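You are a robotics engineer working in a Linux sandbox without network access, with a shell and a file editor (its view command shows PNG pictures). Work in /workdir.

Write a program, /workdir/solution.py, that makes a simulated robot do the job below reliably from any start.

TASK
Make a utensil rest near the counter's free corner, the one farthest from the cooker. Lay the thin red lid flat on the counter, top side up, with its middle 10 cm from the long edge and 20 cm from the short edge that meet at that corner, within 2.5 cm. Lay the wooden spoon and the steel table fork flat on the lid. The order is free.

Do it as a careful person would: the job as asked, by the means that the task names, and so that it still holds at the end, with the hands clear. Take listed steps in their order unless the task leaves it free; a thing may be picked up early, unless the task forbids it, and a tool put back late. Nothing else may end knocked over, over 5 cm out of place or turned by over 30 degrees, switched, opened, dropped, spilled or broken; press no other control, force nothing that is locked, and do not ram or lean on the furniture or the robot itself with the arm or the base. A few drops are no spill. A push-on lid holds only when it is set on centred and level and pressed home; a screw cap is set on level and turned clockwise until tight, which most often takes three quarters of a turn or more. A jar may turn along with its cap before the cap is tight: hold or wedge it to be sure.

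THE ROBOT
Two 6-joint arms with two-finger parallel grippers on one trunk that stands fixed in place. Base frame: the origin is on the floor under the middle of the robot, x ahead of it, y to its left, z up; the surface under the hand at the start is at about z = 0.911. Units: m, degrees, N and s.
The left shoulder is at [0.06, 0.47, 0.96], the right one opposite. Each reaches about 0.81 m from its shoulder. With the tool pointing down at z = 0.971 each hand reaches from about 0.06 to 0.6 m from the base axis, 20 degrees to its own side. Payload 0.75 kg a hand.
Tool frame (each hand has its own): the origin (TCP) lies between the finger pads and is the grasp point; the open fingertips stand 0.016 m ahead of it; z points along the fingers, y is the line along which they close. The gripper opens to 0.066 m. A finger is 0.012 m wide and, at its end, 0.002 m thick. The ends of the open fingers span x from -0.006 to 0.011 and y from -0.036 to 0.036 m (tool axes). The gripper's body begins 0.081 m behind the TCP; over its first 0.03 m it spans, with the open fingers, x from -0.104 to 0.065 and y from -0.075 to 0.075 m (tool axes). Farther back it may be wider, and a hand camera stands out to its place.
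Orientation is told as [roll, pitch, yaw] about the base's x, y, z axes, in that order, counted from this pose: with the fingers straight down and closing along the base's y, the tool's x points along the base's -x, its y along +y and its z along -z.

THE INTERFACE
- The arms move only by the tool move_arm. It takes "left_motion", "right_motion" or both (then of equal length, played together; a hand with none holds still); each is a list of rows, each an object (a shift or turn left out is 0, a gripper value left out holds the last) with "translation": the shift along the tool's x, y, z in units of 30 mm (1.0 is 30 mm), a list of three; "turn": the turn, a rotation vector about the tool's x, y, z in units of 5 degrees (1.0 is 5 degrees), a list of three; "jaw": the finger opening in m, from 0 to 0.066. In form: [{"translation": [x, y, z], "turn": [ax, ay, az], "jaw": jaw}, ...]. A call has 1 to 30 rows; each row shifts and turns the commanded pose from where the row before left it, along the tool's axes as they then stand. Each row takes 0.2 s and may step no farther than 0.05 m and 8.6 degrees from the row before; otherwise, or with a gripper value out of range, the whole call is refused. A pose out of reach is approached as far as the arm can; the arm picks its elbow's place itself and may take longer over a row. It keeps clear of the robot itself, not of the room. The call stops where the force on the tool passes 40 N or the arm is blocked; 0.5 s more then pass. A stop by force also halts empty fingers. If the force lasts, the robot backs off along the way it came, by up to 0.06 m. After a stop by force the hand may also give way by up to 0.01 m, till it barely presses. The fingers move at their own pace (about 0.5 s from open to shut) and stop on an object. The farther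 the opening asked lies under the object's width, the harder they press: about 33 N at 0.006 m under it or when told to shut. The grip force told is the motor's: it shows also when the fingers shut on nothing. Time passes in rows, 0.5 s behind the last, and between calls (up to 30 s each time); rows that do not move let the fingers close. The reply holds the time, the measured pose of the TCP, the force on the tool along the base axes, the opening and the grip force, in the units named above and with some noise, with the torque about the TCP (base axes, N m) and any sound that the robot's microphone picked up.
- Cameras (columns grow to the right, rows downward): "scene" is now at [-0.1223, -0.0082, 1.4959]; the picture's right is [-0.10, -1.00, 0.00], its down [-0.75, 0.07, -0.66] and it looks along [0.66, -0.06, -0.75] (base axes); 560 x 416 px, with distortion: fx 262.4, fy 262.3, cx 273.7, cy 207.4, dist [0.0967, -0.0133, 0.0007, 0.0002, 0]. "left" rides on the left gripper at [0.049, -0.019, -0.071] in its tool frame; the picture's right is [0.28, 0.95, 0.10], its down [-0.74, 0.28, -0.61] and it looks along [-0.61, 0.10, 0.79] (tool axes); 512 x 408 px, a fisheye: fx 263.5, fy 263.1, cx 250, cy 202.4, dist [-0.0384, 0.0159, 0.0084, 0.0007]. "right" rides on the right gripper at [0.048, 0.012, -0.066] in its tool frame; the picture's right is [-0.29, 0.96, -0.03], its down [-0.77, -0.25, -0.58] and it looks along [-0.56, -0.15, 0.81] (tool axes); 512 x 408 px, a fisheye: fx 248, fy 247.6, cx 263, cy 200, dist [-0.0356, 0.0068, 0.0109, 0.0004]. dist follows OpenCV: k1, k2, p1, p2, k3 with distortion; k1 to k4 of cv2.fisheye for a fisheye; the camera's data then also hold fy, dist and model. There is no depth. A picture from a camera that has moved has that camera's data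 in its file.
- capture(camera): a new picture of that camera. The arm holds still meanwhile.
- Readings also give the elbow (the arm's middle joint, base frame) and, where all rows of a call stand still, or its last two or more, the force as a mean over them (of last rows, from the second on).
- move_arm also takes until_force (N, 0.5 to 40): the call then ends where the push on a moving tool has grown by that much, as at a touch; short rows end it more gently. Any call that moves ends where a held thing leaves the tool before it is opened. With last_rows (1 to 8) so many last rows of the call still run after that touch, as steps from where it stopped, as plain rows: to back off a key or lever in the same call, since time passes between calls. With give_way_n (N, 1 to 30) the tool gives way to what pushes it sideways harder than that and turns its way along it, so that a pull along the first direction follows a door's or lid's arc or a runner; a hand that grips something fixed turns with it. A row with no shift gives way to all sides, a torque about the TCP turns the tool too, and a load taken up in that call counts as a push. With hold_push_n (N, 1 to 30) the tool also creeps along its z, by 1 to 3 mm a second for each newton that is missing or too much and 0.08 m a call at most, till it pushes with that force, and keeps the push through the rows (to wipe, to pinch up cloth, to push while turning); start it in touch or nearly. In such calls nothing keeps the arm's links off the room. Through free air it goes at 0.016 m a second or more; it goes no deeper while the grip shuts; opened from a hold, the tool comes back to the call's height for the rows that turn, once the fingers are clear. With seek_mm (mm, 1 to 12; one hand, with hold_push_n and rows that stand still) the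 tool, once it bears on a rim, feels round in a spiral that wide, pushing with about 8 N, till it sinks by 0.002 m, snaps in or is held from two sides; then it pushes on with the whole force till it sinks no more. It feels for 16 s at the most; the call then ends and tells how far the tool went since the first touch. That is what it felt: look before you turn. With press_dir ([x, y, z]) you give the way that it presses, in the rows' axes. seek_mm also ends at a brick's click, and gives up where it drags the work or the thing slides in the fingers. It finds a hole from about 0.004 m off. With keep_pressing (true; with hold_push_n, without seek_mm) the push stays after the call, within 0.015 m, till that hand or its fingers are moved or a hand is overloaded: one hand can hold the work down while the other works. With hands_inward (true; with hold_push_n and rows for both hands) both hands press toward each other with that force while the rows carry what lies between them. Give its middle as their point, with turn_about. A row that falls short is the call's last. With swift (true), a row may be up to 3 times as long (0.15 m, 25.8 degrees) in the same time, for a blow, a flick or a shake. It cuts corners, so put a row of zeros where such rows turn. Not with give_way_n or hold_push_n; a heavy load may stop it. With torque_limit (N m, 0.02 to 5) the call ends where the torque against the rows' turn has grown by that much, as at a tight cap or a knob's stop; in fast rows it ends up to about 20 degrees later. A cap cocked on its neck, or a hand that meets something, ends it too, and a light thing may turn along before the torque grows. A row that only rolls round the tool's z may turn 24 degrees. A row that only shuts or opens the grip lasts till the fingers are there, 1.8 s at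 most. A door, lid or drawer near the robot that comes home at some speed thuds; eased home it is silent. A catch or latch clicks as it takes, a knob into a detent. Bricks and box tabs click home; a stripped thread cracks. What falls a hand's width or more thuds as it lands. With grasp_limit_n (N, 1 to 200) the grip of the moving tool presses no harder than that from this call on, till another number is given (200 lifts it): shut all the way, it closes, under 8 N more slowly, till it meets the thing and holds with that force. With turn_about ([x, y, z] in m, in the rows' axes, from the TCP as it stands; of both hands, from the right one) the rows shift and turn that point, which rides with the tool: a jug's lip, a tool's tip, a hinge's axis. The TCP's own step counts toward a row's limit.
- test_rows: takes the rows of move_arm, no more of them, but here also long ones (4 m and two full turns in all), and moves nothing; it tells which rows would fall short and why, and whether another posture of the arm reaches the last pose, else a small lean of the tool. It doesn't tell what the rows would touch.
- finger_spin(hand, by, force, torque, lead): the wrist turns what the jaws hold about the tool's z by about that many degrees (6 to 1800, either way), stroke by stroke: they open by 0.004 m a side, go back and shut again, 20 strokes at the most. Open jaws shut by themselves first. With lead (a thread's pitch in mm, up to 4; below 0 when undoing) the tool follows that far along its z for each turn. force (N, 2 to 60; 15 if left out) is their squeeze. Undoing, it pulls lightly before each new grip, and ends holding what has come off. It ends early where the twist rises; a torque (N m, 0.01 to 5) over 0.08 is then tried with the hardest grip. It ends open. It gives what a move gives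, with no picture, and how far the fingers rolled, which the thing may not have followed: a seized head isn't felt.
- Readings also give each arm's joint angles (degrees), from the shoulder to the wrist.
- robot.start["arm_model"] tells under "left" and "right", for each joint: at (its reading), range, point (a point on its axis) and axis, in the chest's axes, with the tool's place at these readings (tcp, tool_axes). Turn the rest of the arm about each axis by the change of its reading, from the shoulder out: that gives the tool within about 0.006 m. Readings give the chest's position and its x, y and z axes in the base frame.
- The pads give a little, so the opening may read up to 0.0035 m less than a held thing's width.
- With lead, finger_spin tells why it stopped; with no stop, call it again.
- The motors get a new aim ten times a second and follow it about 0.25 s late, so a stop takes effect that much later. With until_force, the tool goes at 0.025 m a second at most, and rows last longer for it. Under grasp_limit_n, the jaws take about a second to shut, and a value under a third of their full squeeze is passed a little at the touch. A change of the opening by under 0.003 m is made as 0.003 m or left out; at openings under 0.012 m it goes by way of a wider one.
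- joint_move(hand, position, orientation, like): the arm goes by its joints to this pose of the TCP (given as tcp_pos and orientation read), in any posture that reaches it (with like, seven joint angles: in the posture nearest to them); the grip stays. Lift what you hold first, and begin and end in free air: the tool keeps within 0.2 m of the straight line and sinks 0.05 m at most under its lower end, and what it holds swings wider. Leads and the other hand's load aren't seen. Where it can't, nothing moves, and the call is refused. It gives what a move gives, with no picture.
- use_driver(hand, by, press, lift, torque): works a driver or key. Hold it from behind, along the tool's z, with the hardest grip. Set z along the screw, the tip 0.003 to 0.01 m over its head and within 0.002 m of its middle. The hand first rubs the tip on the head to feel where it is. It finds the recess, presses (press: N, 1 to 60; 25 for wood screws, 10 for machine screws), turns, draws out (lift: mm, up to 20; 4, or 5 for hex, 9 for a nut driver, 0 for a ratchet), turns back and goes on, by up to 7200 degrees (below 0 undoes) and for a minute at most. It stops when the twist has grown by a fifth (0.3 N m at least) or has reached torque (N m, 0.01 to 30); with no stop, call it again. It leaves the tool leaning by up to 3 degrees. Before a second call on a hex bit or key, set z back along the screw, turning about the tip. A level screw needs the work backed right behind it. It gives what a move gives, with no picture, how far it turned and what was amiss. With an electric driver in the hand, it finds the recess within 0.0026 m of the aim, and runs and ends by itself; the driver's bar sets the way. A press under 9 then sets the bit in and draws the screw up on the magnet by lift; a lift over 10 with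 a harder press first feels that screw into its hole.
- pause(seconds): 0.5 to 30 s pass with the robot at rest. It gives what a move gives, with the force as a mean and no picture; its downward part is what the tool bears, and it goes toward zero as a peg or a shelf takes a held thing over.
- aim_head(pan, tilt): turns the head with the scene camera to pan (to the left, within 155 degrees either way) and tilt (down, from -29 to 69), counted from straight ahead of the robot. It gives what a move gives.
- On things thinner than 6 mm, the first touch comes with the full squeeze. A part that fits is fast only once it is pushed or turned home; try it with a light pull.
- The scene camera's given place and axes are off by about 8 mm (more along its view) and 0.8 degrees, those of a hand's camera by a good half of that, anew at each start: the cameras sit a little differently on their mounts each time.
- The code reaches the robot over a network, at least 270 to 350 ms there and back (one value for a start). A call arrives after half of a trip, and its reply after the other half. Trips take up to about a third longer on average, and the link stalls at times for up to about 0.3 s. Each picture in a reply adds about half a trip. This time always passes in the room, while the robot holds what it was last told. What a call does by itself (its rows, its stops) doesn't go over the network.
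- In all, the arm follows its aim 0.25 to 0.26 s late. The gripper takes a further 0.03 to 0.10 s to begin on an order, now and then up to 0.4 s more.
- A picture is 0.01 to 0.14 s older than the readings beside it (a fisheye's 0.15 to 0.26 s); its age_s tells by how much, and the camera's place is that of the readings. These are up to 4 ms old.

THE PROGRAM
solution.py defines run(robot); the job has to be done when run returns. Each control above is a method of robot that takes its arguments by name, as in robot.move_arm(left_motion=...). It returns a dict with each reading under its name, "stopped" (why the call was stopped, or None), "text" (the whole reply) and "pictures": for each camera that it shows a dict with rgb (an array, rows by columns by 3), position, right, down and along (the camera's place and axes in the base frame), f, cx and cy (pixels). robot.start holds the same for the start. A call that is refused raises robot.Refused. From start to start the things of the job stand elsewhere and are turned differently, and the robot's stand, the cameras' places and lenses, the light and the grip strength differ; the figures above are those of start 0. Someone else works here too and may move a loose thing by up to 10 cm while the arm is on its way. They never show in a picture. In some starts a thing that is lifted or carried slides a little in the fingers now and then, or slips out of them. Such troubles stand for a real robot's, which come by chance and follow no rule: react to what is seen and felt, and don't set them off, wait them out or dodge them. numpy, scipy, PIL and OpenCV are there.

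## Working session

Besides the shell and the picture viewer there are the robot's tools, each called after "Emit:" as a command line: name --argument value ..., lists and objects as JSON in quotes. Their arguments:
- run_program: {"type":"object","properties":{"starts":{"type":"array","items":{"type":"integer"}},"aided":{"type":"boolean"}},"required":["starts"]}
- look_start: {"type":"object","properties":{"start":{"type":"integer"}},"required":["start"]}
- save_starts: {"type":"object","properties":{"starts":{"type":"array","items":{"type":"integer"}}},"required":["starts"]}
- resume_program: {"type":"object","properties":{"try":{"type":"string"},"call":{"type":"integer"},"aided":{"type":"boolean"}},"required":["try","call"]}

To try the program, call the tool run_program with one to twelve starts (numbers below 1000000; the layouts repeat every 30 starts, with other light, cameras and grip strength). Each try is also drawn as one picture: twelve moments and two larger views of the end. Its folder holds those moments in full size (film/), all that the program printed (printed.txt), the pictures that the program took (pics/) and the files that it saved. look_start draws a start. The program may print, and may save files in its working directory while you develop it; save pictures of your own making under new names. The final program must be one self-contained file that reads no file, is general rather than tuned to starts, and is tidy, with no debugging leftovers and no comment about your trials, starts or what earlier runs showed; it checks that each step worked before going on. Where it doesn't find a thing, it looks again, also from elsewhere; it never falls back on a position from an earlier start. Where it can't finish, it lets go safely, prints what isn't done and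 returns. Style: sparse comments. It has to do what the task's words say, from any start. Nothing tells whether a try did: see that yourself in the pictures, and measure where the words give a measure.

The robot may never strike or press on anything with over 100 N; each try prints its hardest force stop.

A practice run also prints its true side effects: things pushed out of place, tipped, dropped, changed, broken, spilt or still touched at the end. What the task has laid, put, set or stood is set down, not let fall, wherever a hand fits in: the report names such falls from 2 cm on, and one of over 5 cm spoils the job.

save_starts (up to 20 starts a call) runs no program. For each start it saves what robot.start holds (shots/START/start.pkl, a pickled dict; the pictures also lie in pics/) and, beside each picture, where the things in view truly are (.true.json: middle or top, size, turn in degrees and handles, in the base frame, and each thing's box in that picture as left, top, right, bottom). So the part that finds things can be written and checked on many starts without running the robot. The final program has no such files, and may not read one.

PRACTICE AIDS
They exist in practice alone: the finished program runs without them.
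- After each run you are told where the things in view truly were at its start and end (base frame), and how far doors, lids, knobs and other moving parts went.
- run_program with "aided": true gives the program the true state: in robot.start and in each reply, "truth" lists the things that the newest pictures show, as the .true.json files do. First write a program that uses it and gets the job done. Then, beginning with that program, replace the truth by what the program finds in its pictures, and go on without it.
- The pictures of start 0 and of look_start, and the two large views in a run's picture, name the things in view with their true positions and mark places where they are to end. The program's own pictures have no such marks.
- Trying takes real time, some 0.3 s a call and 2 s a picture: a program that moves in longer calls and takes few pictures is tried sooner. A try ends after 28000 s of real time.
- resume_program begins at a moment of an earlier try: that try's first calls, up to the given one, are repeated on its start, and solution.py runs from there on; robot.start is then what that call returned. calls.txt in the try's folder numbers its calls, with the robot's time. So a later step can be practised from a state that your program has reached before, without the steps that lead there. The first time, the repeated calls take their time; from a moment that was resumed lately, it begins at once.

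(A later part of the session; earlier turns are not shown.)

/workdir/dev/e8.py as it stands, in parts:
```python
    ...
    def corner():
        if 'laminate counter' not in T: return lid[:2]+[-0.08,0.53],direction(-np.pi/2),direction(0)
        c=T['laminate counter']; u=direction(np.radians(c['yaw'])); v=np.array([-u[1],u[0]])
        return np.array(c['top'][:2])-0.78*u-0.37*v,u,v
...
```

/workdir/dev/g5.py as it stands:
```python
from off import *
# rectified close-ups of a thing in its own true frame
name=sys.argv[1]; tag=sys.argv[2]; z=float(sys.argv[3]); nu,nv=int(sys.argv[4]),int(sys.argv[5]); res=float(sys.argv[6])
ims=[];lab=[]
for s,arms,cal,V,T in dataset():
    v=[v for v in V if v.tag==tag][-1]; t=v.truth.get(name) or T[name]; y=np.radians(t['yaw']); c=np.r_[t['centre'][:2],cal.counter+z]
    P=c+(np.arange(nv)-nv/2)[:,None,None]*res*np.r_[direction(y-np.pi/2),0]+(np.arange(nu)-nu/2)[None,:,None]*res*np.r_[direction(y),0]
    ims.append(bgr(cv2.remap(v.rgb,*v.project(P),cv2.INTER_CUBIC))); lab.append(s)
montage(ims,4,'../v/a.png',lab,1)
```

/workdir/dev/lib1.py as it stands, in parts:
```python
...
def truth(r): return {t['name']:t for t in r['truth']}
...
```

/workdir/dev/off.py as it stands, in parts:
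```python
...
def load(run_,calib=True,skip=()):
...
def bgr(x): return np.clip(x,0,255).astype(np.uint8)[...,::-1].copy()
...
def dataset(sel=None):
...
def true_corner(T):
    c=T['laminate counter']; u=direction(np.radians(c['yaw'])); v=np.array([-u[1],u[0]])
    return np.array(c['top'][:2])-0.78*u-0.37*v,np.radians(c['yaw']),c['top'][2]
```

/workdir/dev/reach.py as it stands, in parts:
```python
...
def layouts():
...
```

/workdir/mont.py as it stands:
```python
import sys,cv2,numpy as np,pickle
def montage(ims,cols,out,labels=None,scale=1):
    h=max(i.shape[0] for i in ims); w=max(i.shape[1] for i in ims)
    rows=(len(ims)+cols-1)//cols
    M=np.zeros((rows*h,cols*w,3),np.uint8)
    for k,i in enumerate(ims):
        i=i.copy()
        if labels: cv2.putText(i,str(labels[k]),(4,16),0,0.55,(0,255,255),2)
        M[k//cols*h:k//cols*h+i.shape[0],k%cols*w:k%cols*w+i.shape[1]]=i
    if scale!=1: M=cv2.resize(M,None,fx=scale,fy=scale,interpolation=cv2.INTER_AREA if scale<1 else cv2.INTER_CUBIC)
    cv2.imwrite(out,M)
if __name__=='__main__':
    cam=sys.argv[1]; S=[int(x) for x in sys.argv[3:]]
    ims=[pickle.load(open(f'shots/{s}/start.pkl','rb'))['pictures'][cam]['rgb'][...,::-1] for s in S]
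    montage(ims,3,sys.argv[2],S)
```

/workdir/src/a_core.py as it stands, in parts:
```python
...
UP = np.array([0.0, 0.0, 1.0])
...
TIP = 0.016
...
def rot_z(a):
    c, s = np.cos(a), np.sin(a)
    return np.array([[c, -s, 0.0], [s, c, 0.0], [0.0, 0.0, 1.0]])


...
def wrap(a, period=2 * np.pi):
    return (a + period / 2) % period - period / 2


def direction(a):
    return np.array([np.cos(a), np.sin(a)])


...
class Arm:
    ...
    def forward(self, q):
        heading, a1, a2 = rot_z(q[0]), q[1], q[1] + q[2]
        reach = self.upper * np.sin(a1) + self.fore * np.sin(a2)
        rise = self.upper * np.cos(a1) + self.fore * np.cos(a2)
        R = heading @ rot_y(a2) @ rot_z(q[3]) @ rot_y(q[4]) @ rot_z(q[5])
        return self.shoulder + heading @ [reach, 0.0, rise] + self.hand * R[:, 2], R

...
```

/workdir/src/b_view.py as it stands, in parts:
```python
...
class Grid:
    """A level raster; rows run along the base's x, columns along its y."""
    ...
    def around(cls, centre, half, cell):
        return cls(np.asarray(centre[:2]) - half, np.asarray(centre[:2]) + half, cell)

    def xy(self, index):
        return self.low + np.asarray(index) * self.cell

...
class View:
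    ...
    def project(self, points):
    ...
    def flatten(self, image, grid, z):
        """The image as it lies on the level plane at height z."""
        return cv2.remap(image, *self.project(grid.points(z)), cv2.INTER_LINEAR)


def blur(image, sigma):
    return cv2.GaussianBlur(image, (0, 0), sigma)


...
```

View /workdir/v/b.png

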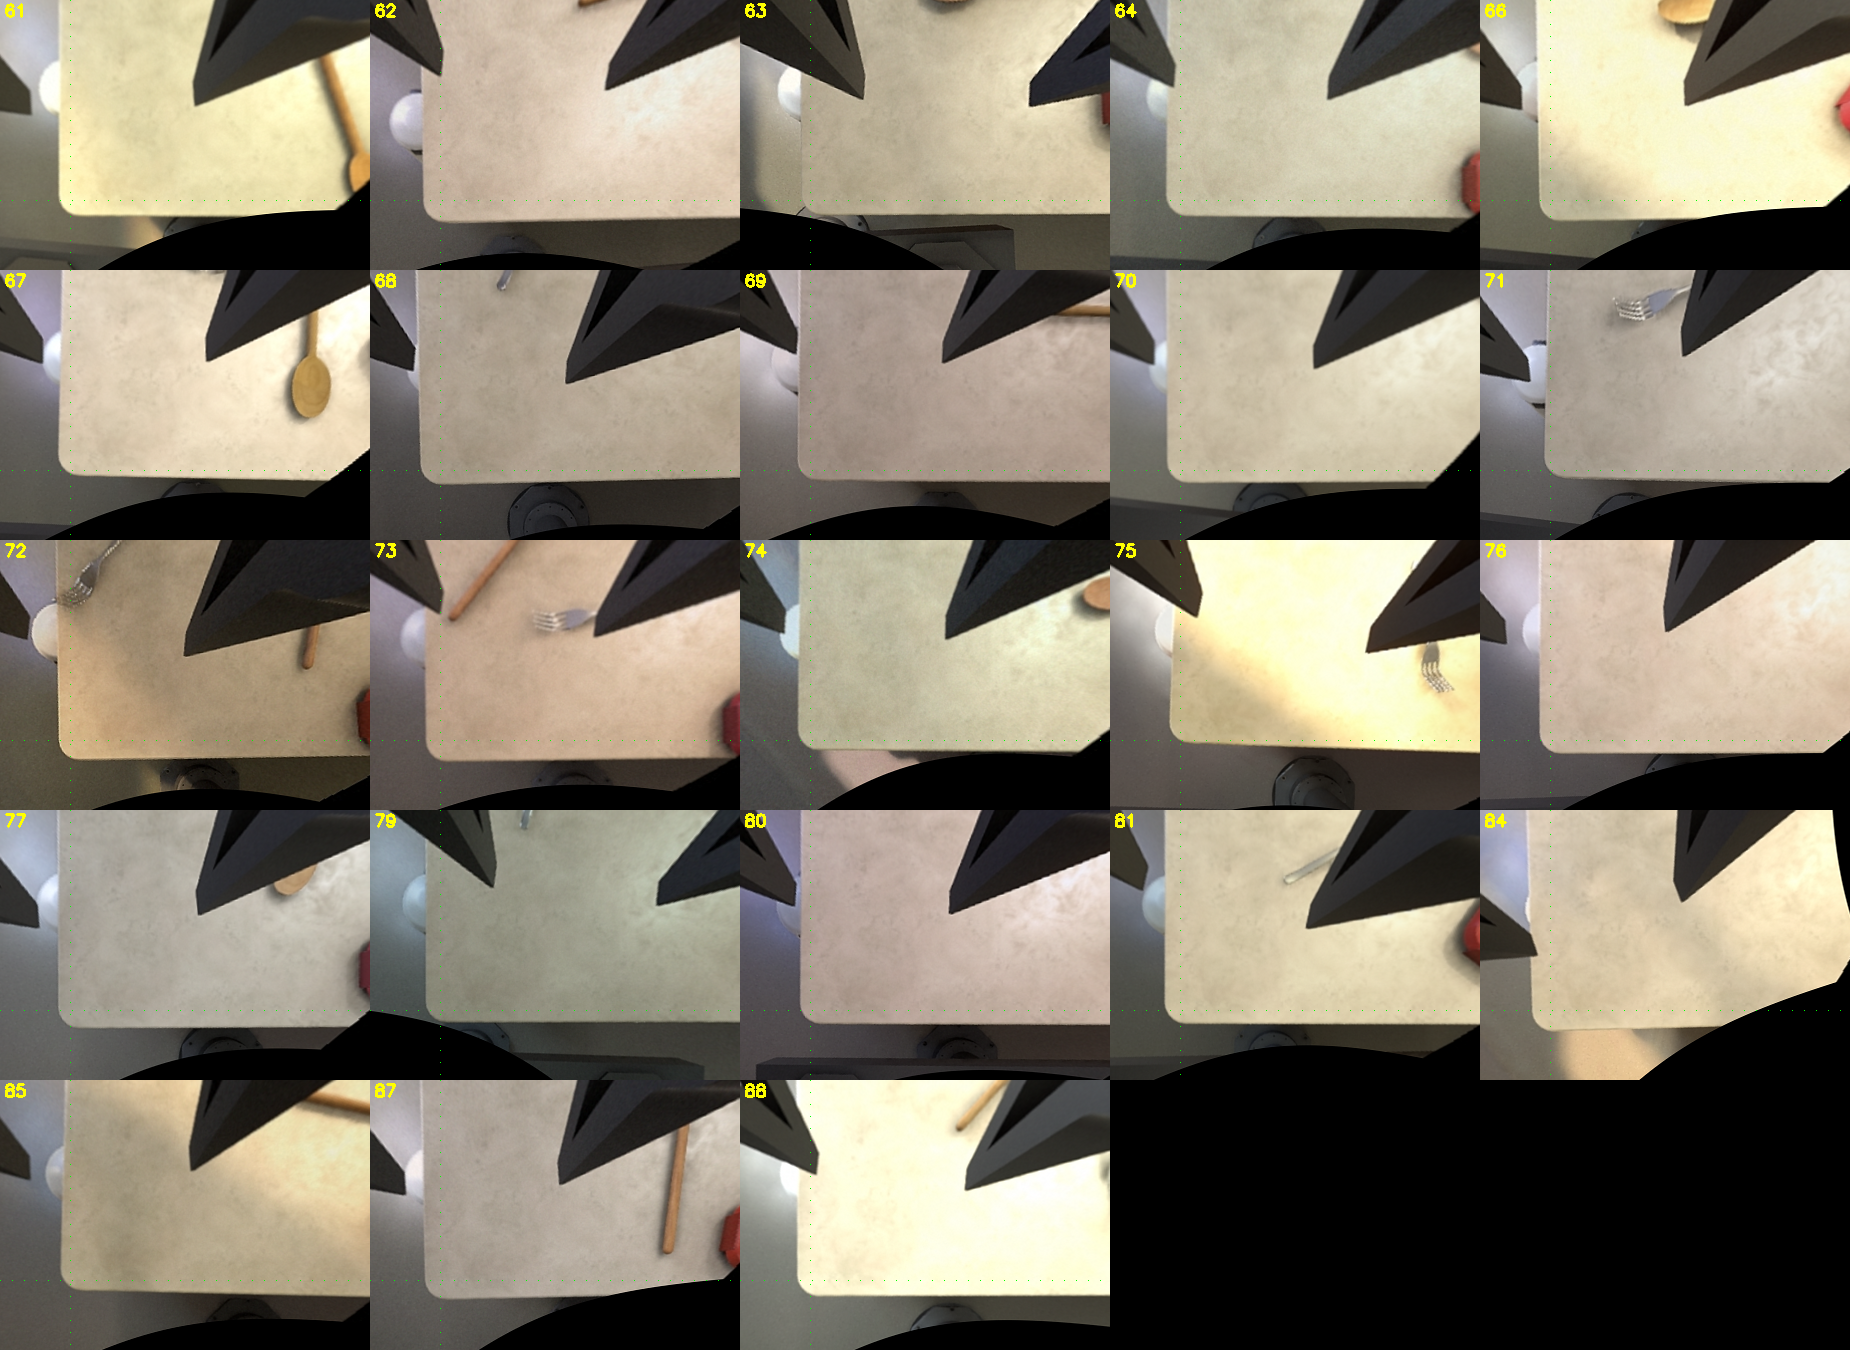

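View /workdir/v/a.png

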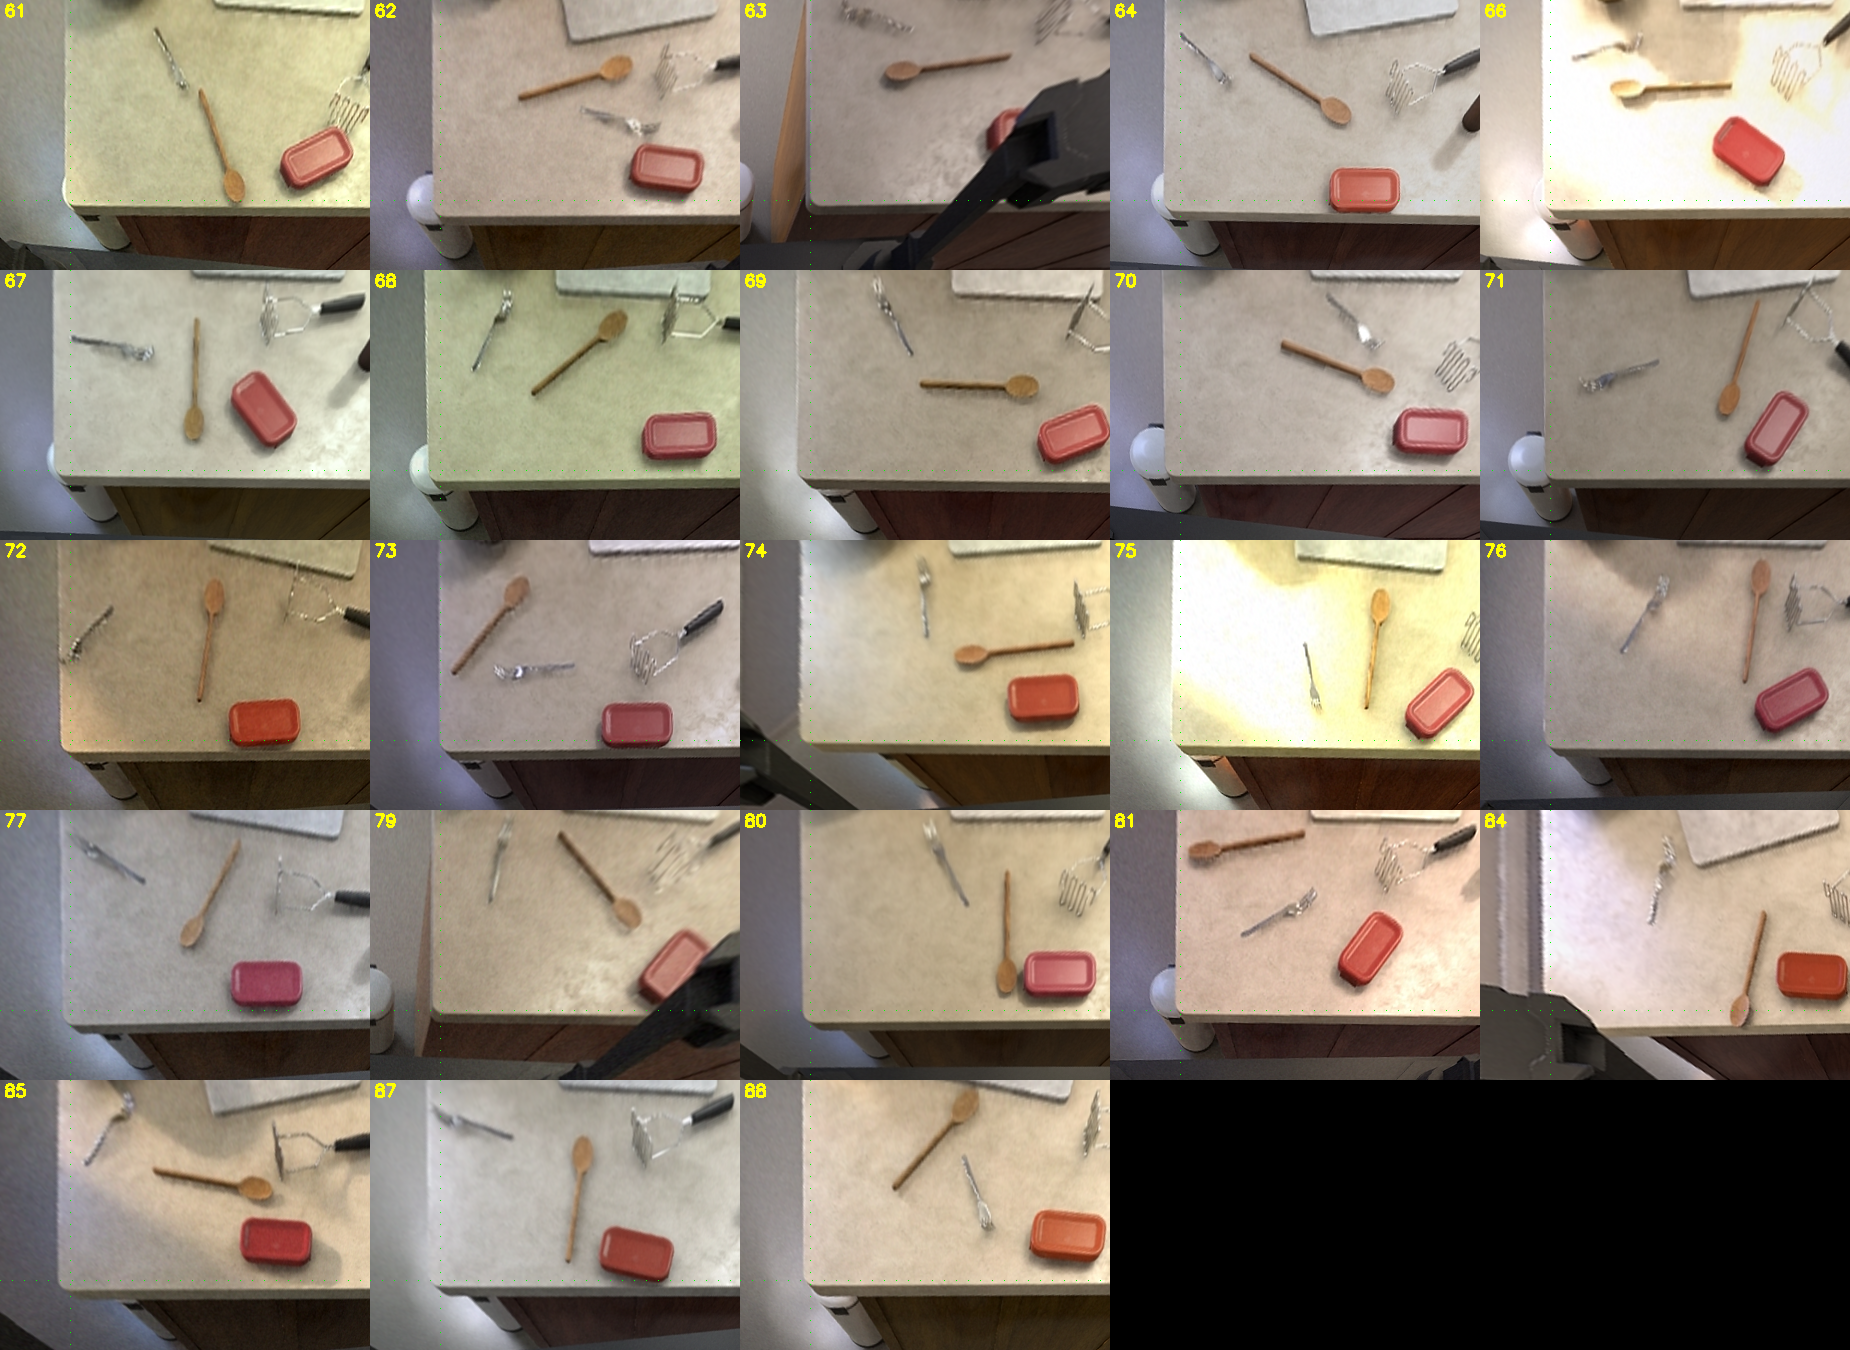

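```bash
cd /workdir/dev; sed -i 's/-0.78\*u-0.37\*v/-0.80*u-0.39*v/' off.py; cat > t1.py <<'E'
from off import *
from reach import layouts
import json
S={}
for f in glob.glob('../shots/*/pics/000_*.true.json'):
    for t in json.load(open(f))['things']:
        if 'size' in t: S.setdefault(t['name'],set()).add((tuple(t['size']),t.get('tilt')))
for n in S: print(n,sorted(S[n]))
for s,T in sorted(layouts().items()):
    if 'laminate counter' not in T: print(s,'no counter', T['lid']['centre']); continue
    k,y,z=true_corner(T); g=k+0.2*direction(y)+0.1*direction(y+np.pi/2)
    print(s,'corner',k.round(2),round(np.degrees(y)),'goal',g.round(2),*[f"{n[:4]} {np.round(T[n]['centre'][:2],2)} {T[n]['yaw']:.0f}" for n in('lid','wooden spoon','fork')], np.round(T.get('pepper mill',{'centre':[0,0]})['centre'][:2],2))
E
python3 t1.py; python3 g5.py 'wooden spoon' 'wooden spoon' 0.008 460 130 0.0008; cp ../v/a.png ../v/b.png; python3 g5.py lid lid 0.027 300 220 0.0008
```

```text
lid [((0.17, 0.098, 0.017), 0)]
wooden spoon [((0.299, 0.048, 0.016), 0)]
fork [((0.181, 0.023, 0.021), 0), ((0.182, 0.023, 0.022), 0), ((0.183, 0.024, 0.023), 0), ((0.184, 0.024, 0.021), 0), ((0.185, 0.024, 0.023), 0), ((0.186, 0.024, 0.02), 0), ((0.186, 0.024, 0.021), 0), ((0.189, 0.024, 0.022), 0), ((0.192, 0.025, 0.02), 0), ((0.194, 0.025, 0.02), 0), ((0.194, 0.025, 0.021), 0), ((0.197, 0.025, 0.021), 0), ((0.197, 0.025, 0.022), 0), ((0.197, 0.025, 0.023), 0), ((0.199, 0.025, 0.021), 0), ((0.199, 0.026, 0.021), 0), ((0.199, 0.026, 0.022), 0), ((0.201, 0.026, 0.023), 0), ((0.204, 0.026, 0.021), 0), ((0.205, 0.026, 0.021), 0), ((0.205, 0.026, 0.023), 0), ((0.207, 0.027, 0.022), 0), ((0.208, 0.027, 0.02), 0), ((0.208, 0.027, 0.023), 0), ((0.209, 0.027, 0.022), 0), ((0.209, 0.027, 0.023), 0), ((0.21, 0.027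, 0.021), 0), ((0.21, 0.027, 0.022), 0), ((0.21, 0.027, 0.023), 0)]
laminate counter [((1.56, 0.74), None)]
pepper mill [((0.056, 0.056, 0.119), 0)]
potato masher [((0.257, 0.09, 0.06), 0)]
salt shaker [((0.042, 0.042, 0.088), 0)]
clear food tub [((0.225, 0.225, 0.066), 0)]
0 corner [0.26 0.34] -85 goal [0.37 0.15] lid [ 0.41 -0.2 ] -86 wood [ 0.52 -0.1 ] -74 fork [0.52 0.2 ] 66 [ 0.59 -0.48]
1 no counter [0.415, -0.2, 0.923]
2 corner [0.31 0.19] -94 goal [ 0.39 -0.01] lid [ 0.37 -0.4 ] -102 wood [ 0.62 -0.19] -78 fork [ 0.51 -0.3 ] -112 [0 0]
3 no counter [0.356, -0.777, 0.928]
4 corner [0.27 0.33] -87 goal [0.38 0.14] lid [ 0.35 -0.17] -87 wood [0.6  0.01] -120 fork [0.66 0.24] -133 [0 0]
5 corner [0.27 0.42] -90 goal [0.37 0.22] lid [ 0.35 -0.08] -85 wood [0.51 0.15] 66 fork [0.62 0.29] -92 [ 0.53 -0.33]
6 corner [0.27 0.39] -84 goal [0.39 0.2 ] lid [ 0.45 -0.1 ] -121 wood [0.6 0.1] 99 fork [0.67 0.27] -73 [0 0]
7 corner [0.28 0.37] -88 goal [0.39 0.17] lid [ 0.45 -0.14] -141 wood [0.53 0.03] -180 fork [0.6  0.23] -101 [ 0.6 -0.4]
8 corner [0.32 0.26] -91 goal [0.41 0.06] lid [ 0.4  -0.36] -89 wood [ 0.61 -0.12] -52 fork [0.67 0.09] -30 [0 0]
9 corner [0.33 0.44] -90 goal [0.43 0.24] lid [ 0.43 -0.25] -69 wood [ 0.56 -0.02] -92 fork [0.73 0.19] 28 [0 0]
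10 corner [0.23 0.22] -83 goal [0.36 0.03] lid [ 0.41 -0.42] -86 wood [ 0.55 -0.18] -105 fork [ 0.67 -0.21] -131 [0 0]
11 corner [0.26 0.23] -84 goal [0.38 0.04] lid [ 0.44 -0.34] -27 wood [ 0.61 -0.24] 169 fork [0.54 0.06] 116 [0 0]
12 corner [0.33 0.4 ] -94 goal [0.42 0.2 ] lid [ 0.35 -0.11] -90 wood [0.57 0.01] -13 fork [0.6  0.31] 138 [0 0]
13 corner [0.3  0.42] -91 goal [0.4  0.22] lid [ 0.34 -0.08] -91 wood [0.61 0.28] -41 fork [0.5  0.17] 96 [ 0.55 -0.43]
14 corner [0.33 0.69] -95 goal [0.41 0.48] lid [0.38 0.07] -91 wood [0.51 0.13] 93 fork [0.66 0.35] -3 [ 0.5  -0.26]
15 corner [0.31 0.42] -90 goal [0.41 0.22] lid [ 0.41 -0.25] -46 wood [ 0.56 -0.09] -8 fork [0.49 0.07] -170 [0 0]
16 no counter [0.363, -0.24, 0.919]
17 corner [0.31 0.5 ] -93 goal [0.4  0.29] lid [ 0.36 -0.01] -94 wood [0.6 0.1] 149 fork [0.71 0.35] 55 [ 0.49 -0.33]
18 corner [0.28 0.4 ] -84 goal [0.4  0.21] lid [ 0.45 -0.19] -85 wood [0.52 0.03] 176 fork [0.56 0.17] 16 [0 0]
19 corner [ 0.24 -0.14] -88 goal [ 0.35 -0.33] lid [ 0.37 -0.7 ] -37 wood [ 0.58 -0.52] -138 fork [ 0.62 -0.28] -10 [0 0]
20 corner [0.26 0.49] -90 goal [0.36 0.29] lid [ 0.36 -0.14] -90 wood [ 0.47 -0.02] 180 fork [0.63 0.12] 27 [0 0]
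21 corner [0.25 0.23] -91 goal [0.35 0.02] lid [ 0.4  -0.26] -37 wood [0.68 0.04] 100 fork [ 0.5  -0.04] -64 [0 0]
22 corner [0.3  0.52] -91 goal [0.4  0.32] lid [ 0.38 -0.12] -97 wood [0.57 0.14] -156 fork [0.65 0.31] -117 [0 0]
23 corner [0.3  0.48] -90 goal [0.4  0.28] lid [ 0.4  -0.14] -95 wood [0.47 0.06] 151 fork [0.55 0.17] -23 [0 0]
24 corner [0.37 0.88] -95 goal [0.45 0.67] lid [0.41 0.19] -100 wood [0.45 0.34] 161 fork [0.69 0.54] -23 [ 0.57 -0.17]
25 corner [0.35 0.61] -95 goal [0.43 0.4 ] lid [0.4  0.06] -100 wood [0.58 0.2 ] -106 fork [0.73 0.44] -43 [ 0.59 -0.3 ]
26 corner [0.34 0.66] -96 goal [0.42 0.45] lid [ 0.36 -0.02] -92 wood [0.6  0.18] 20 fork [0.57 0.38] 75 [ 0.53 -0.29]
27 no counter [0.331, -0.036, 0.93]
28 corner [0.35 0.44] -89 goal [0.45 0.24] lid [ 0.46 -0.2 ] -95 wood [0.69 0.12] -41 fork [0.57 0.01] -160 [0 0]
29 corner [0.27 0.58] -90 goal [0.37 0.38] lid [ 0.36 -0.05] -86 wood [0.41 0.17] -35 fork [0.66 0.38] 68 [ 0.53 -0.36]
```

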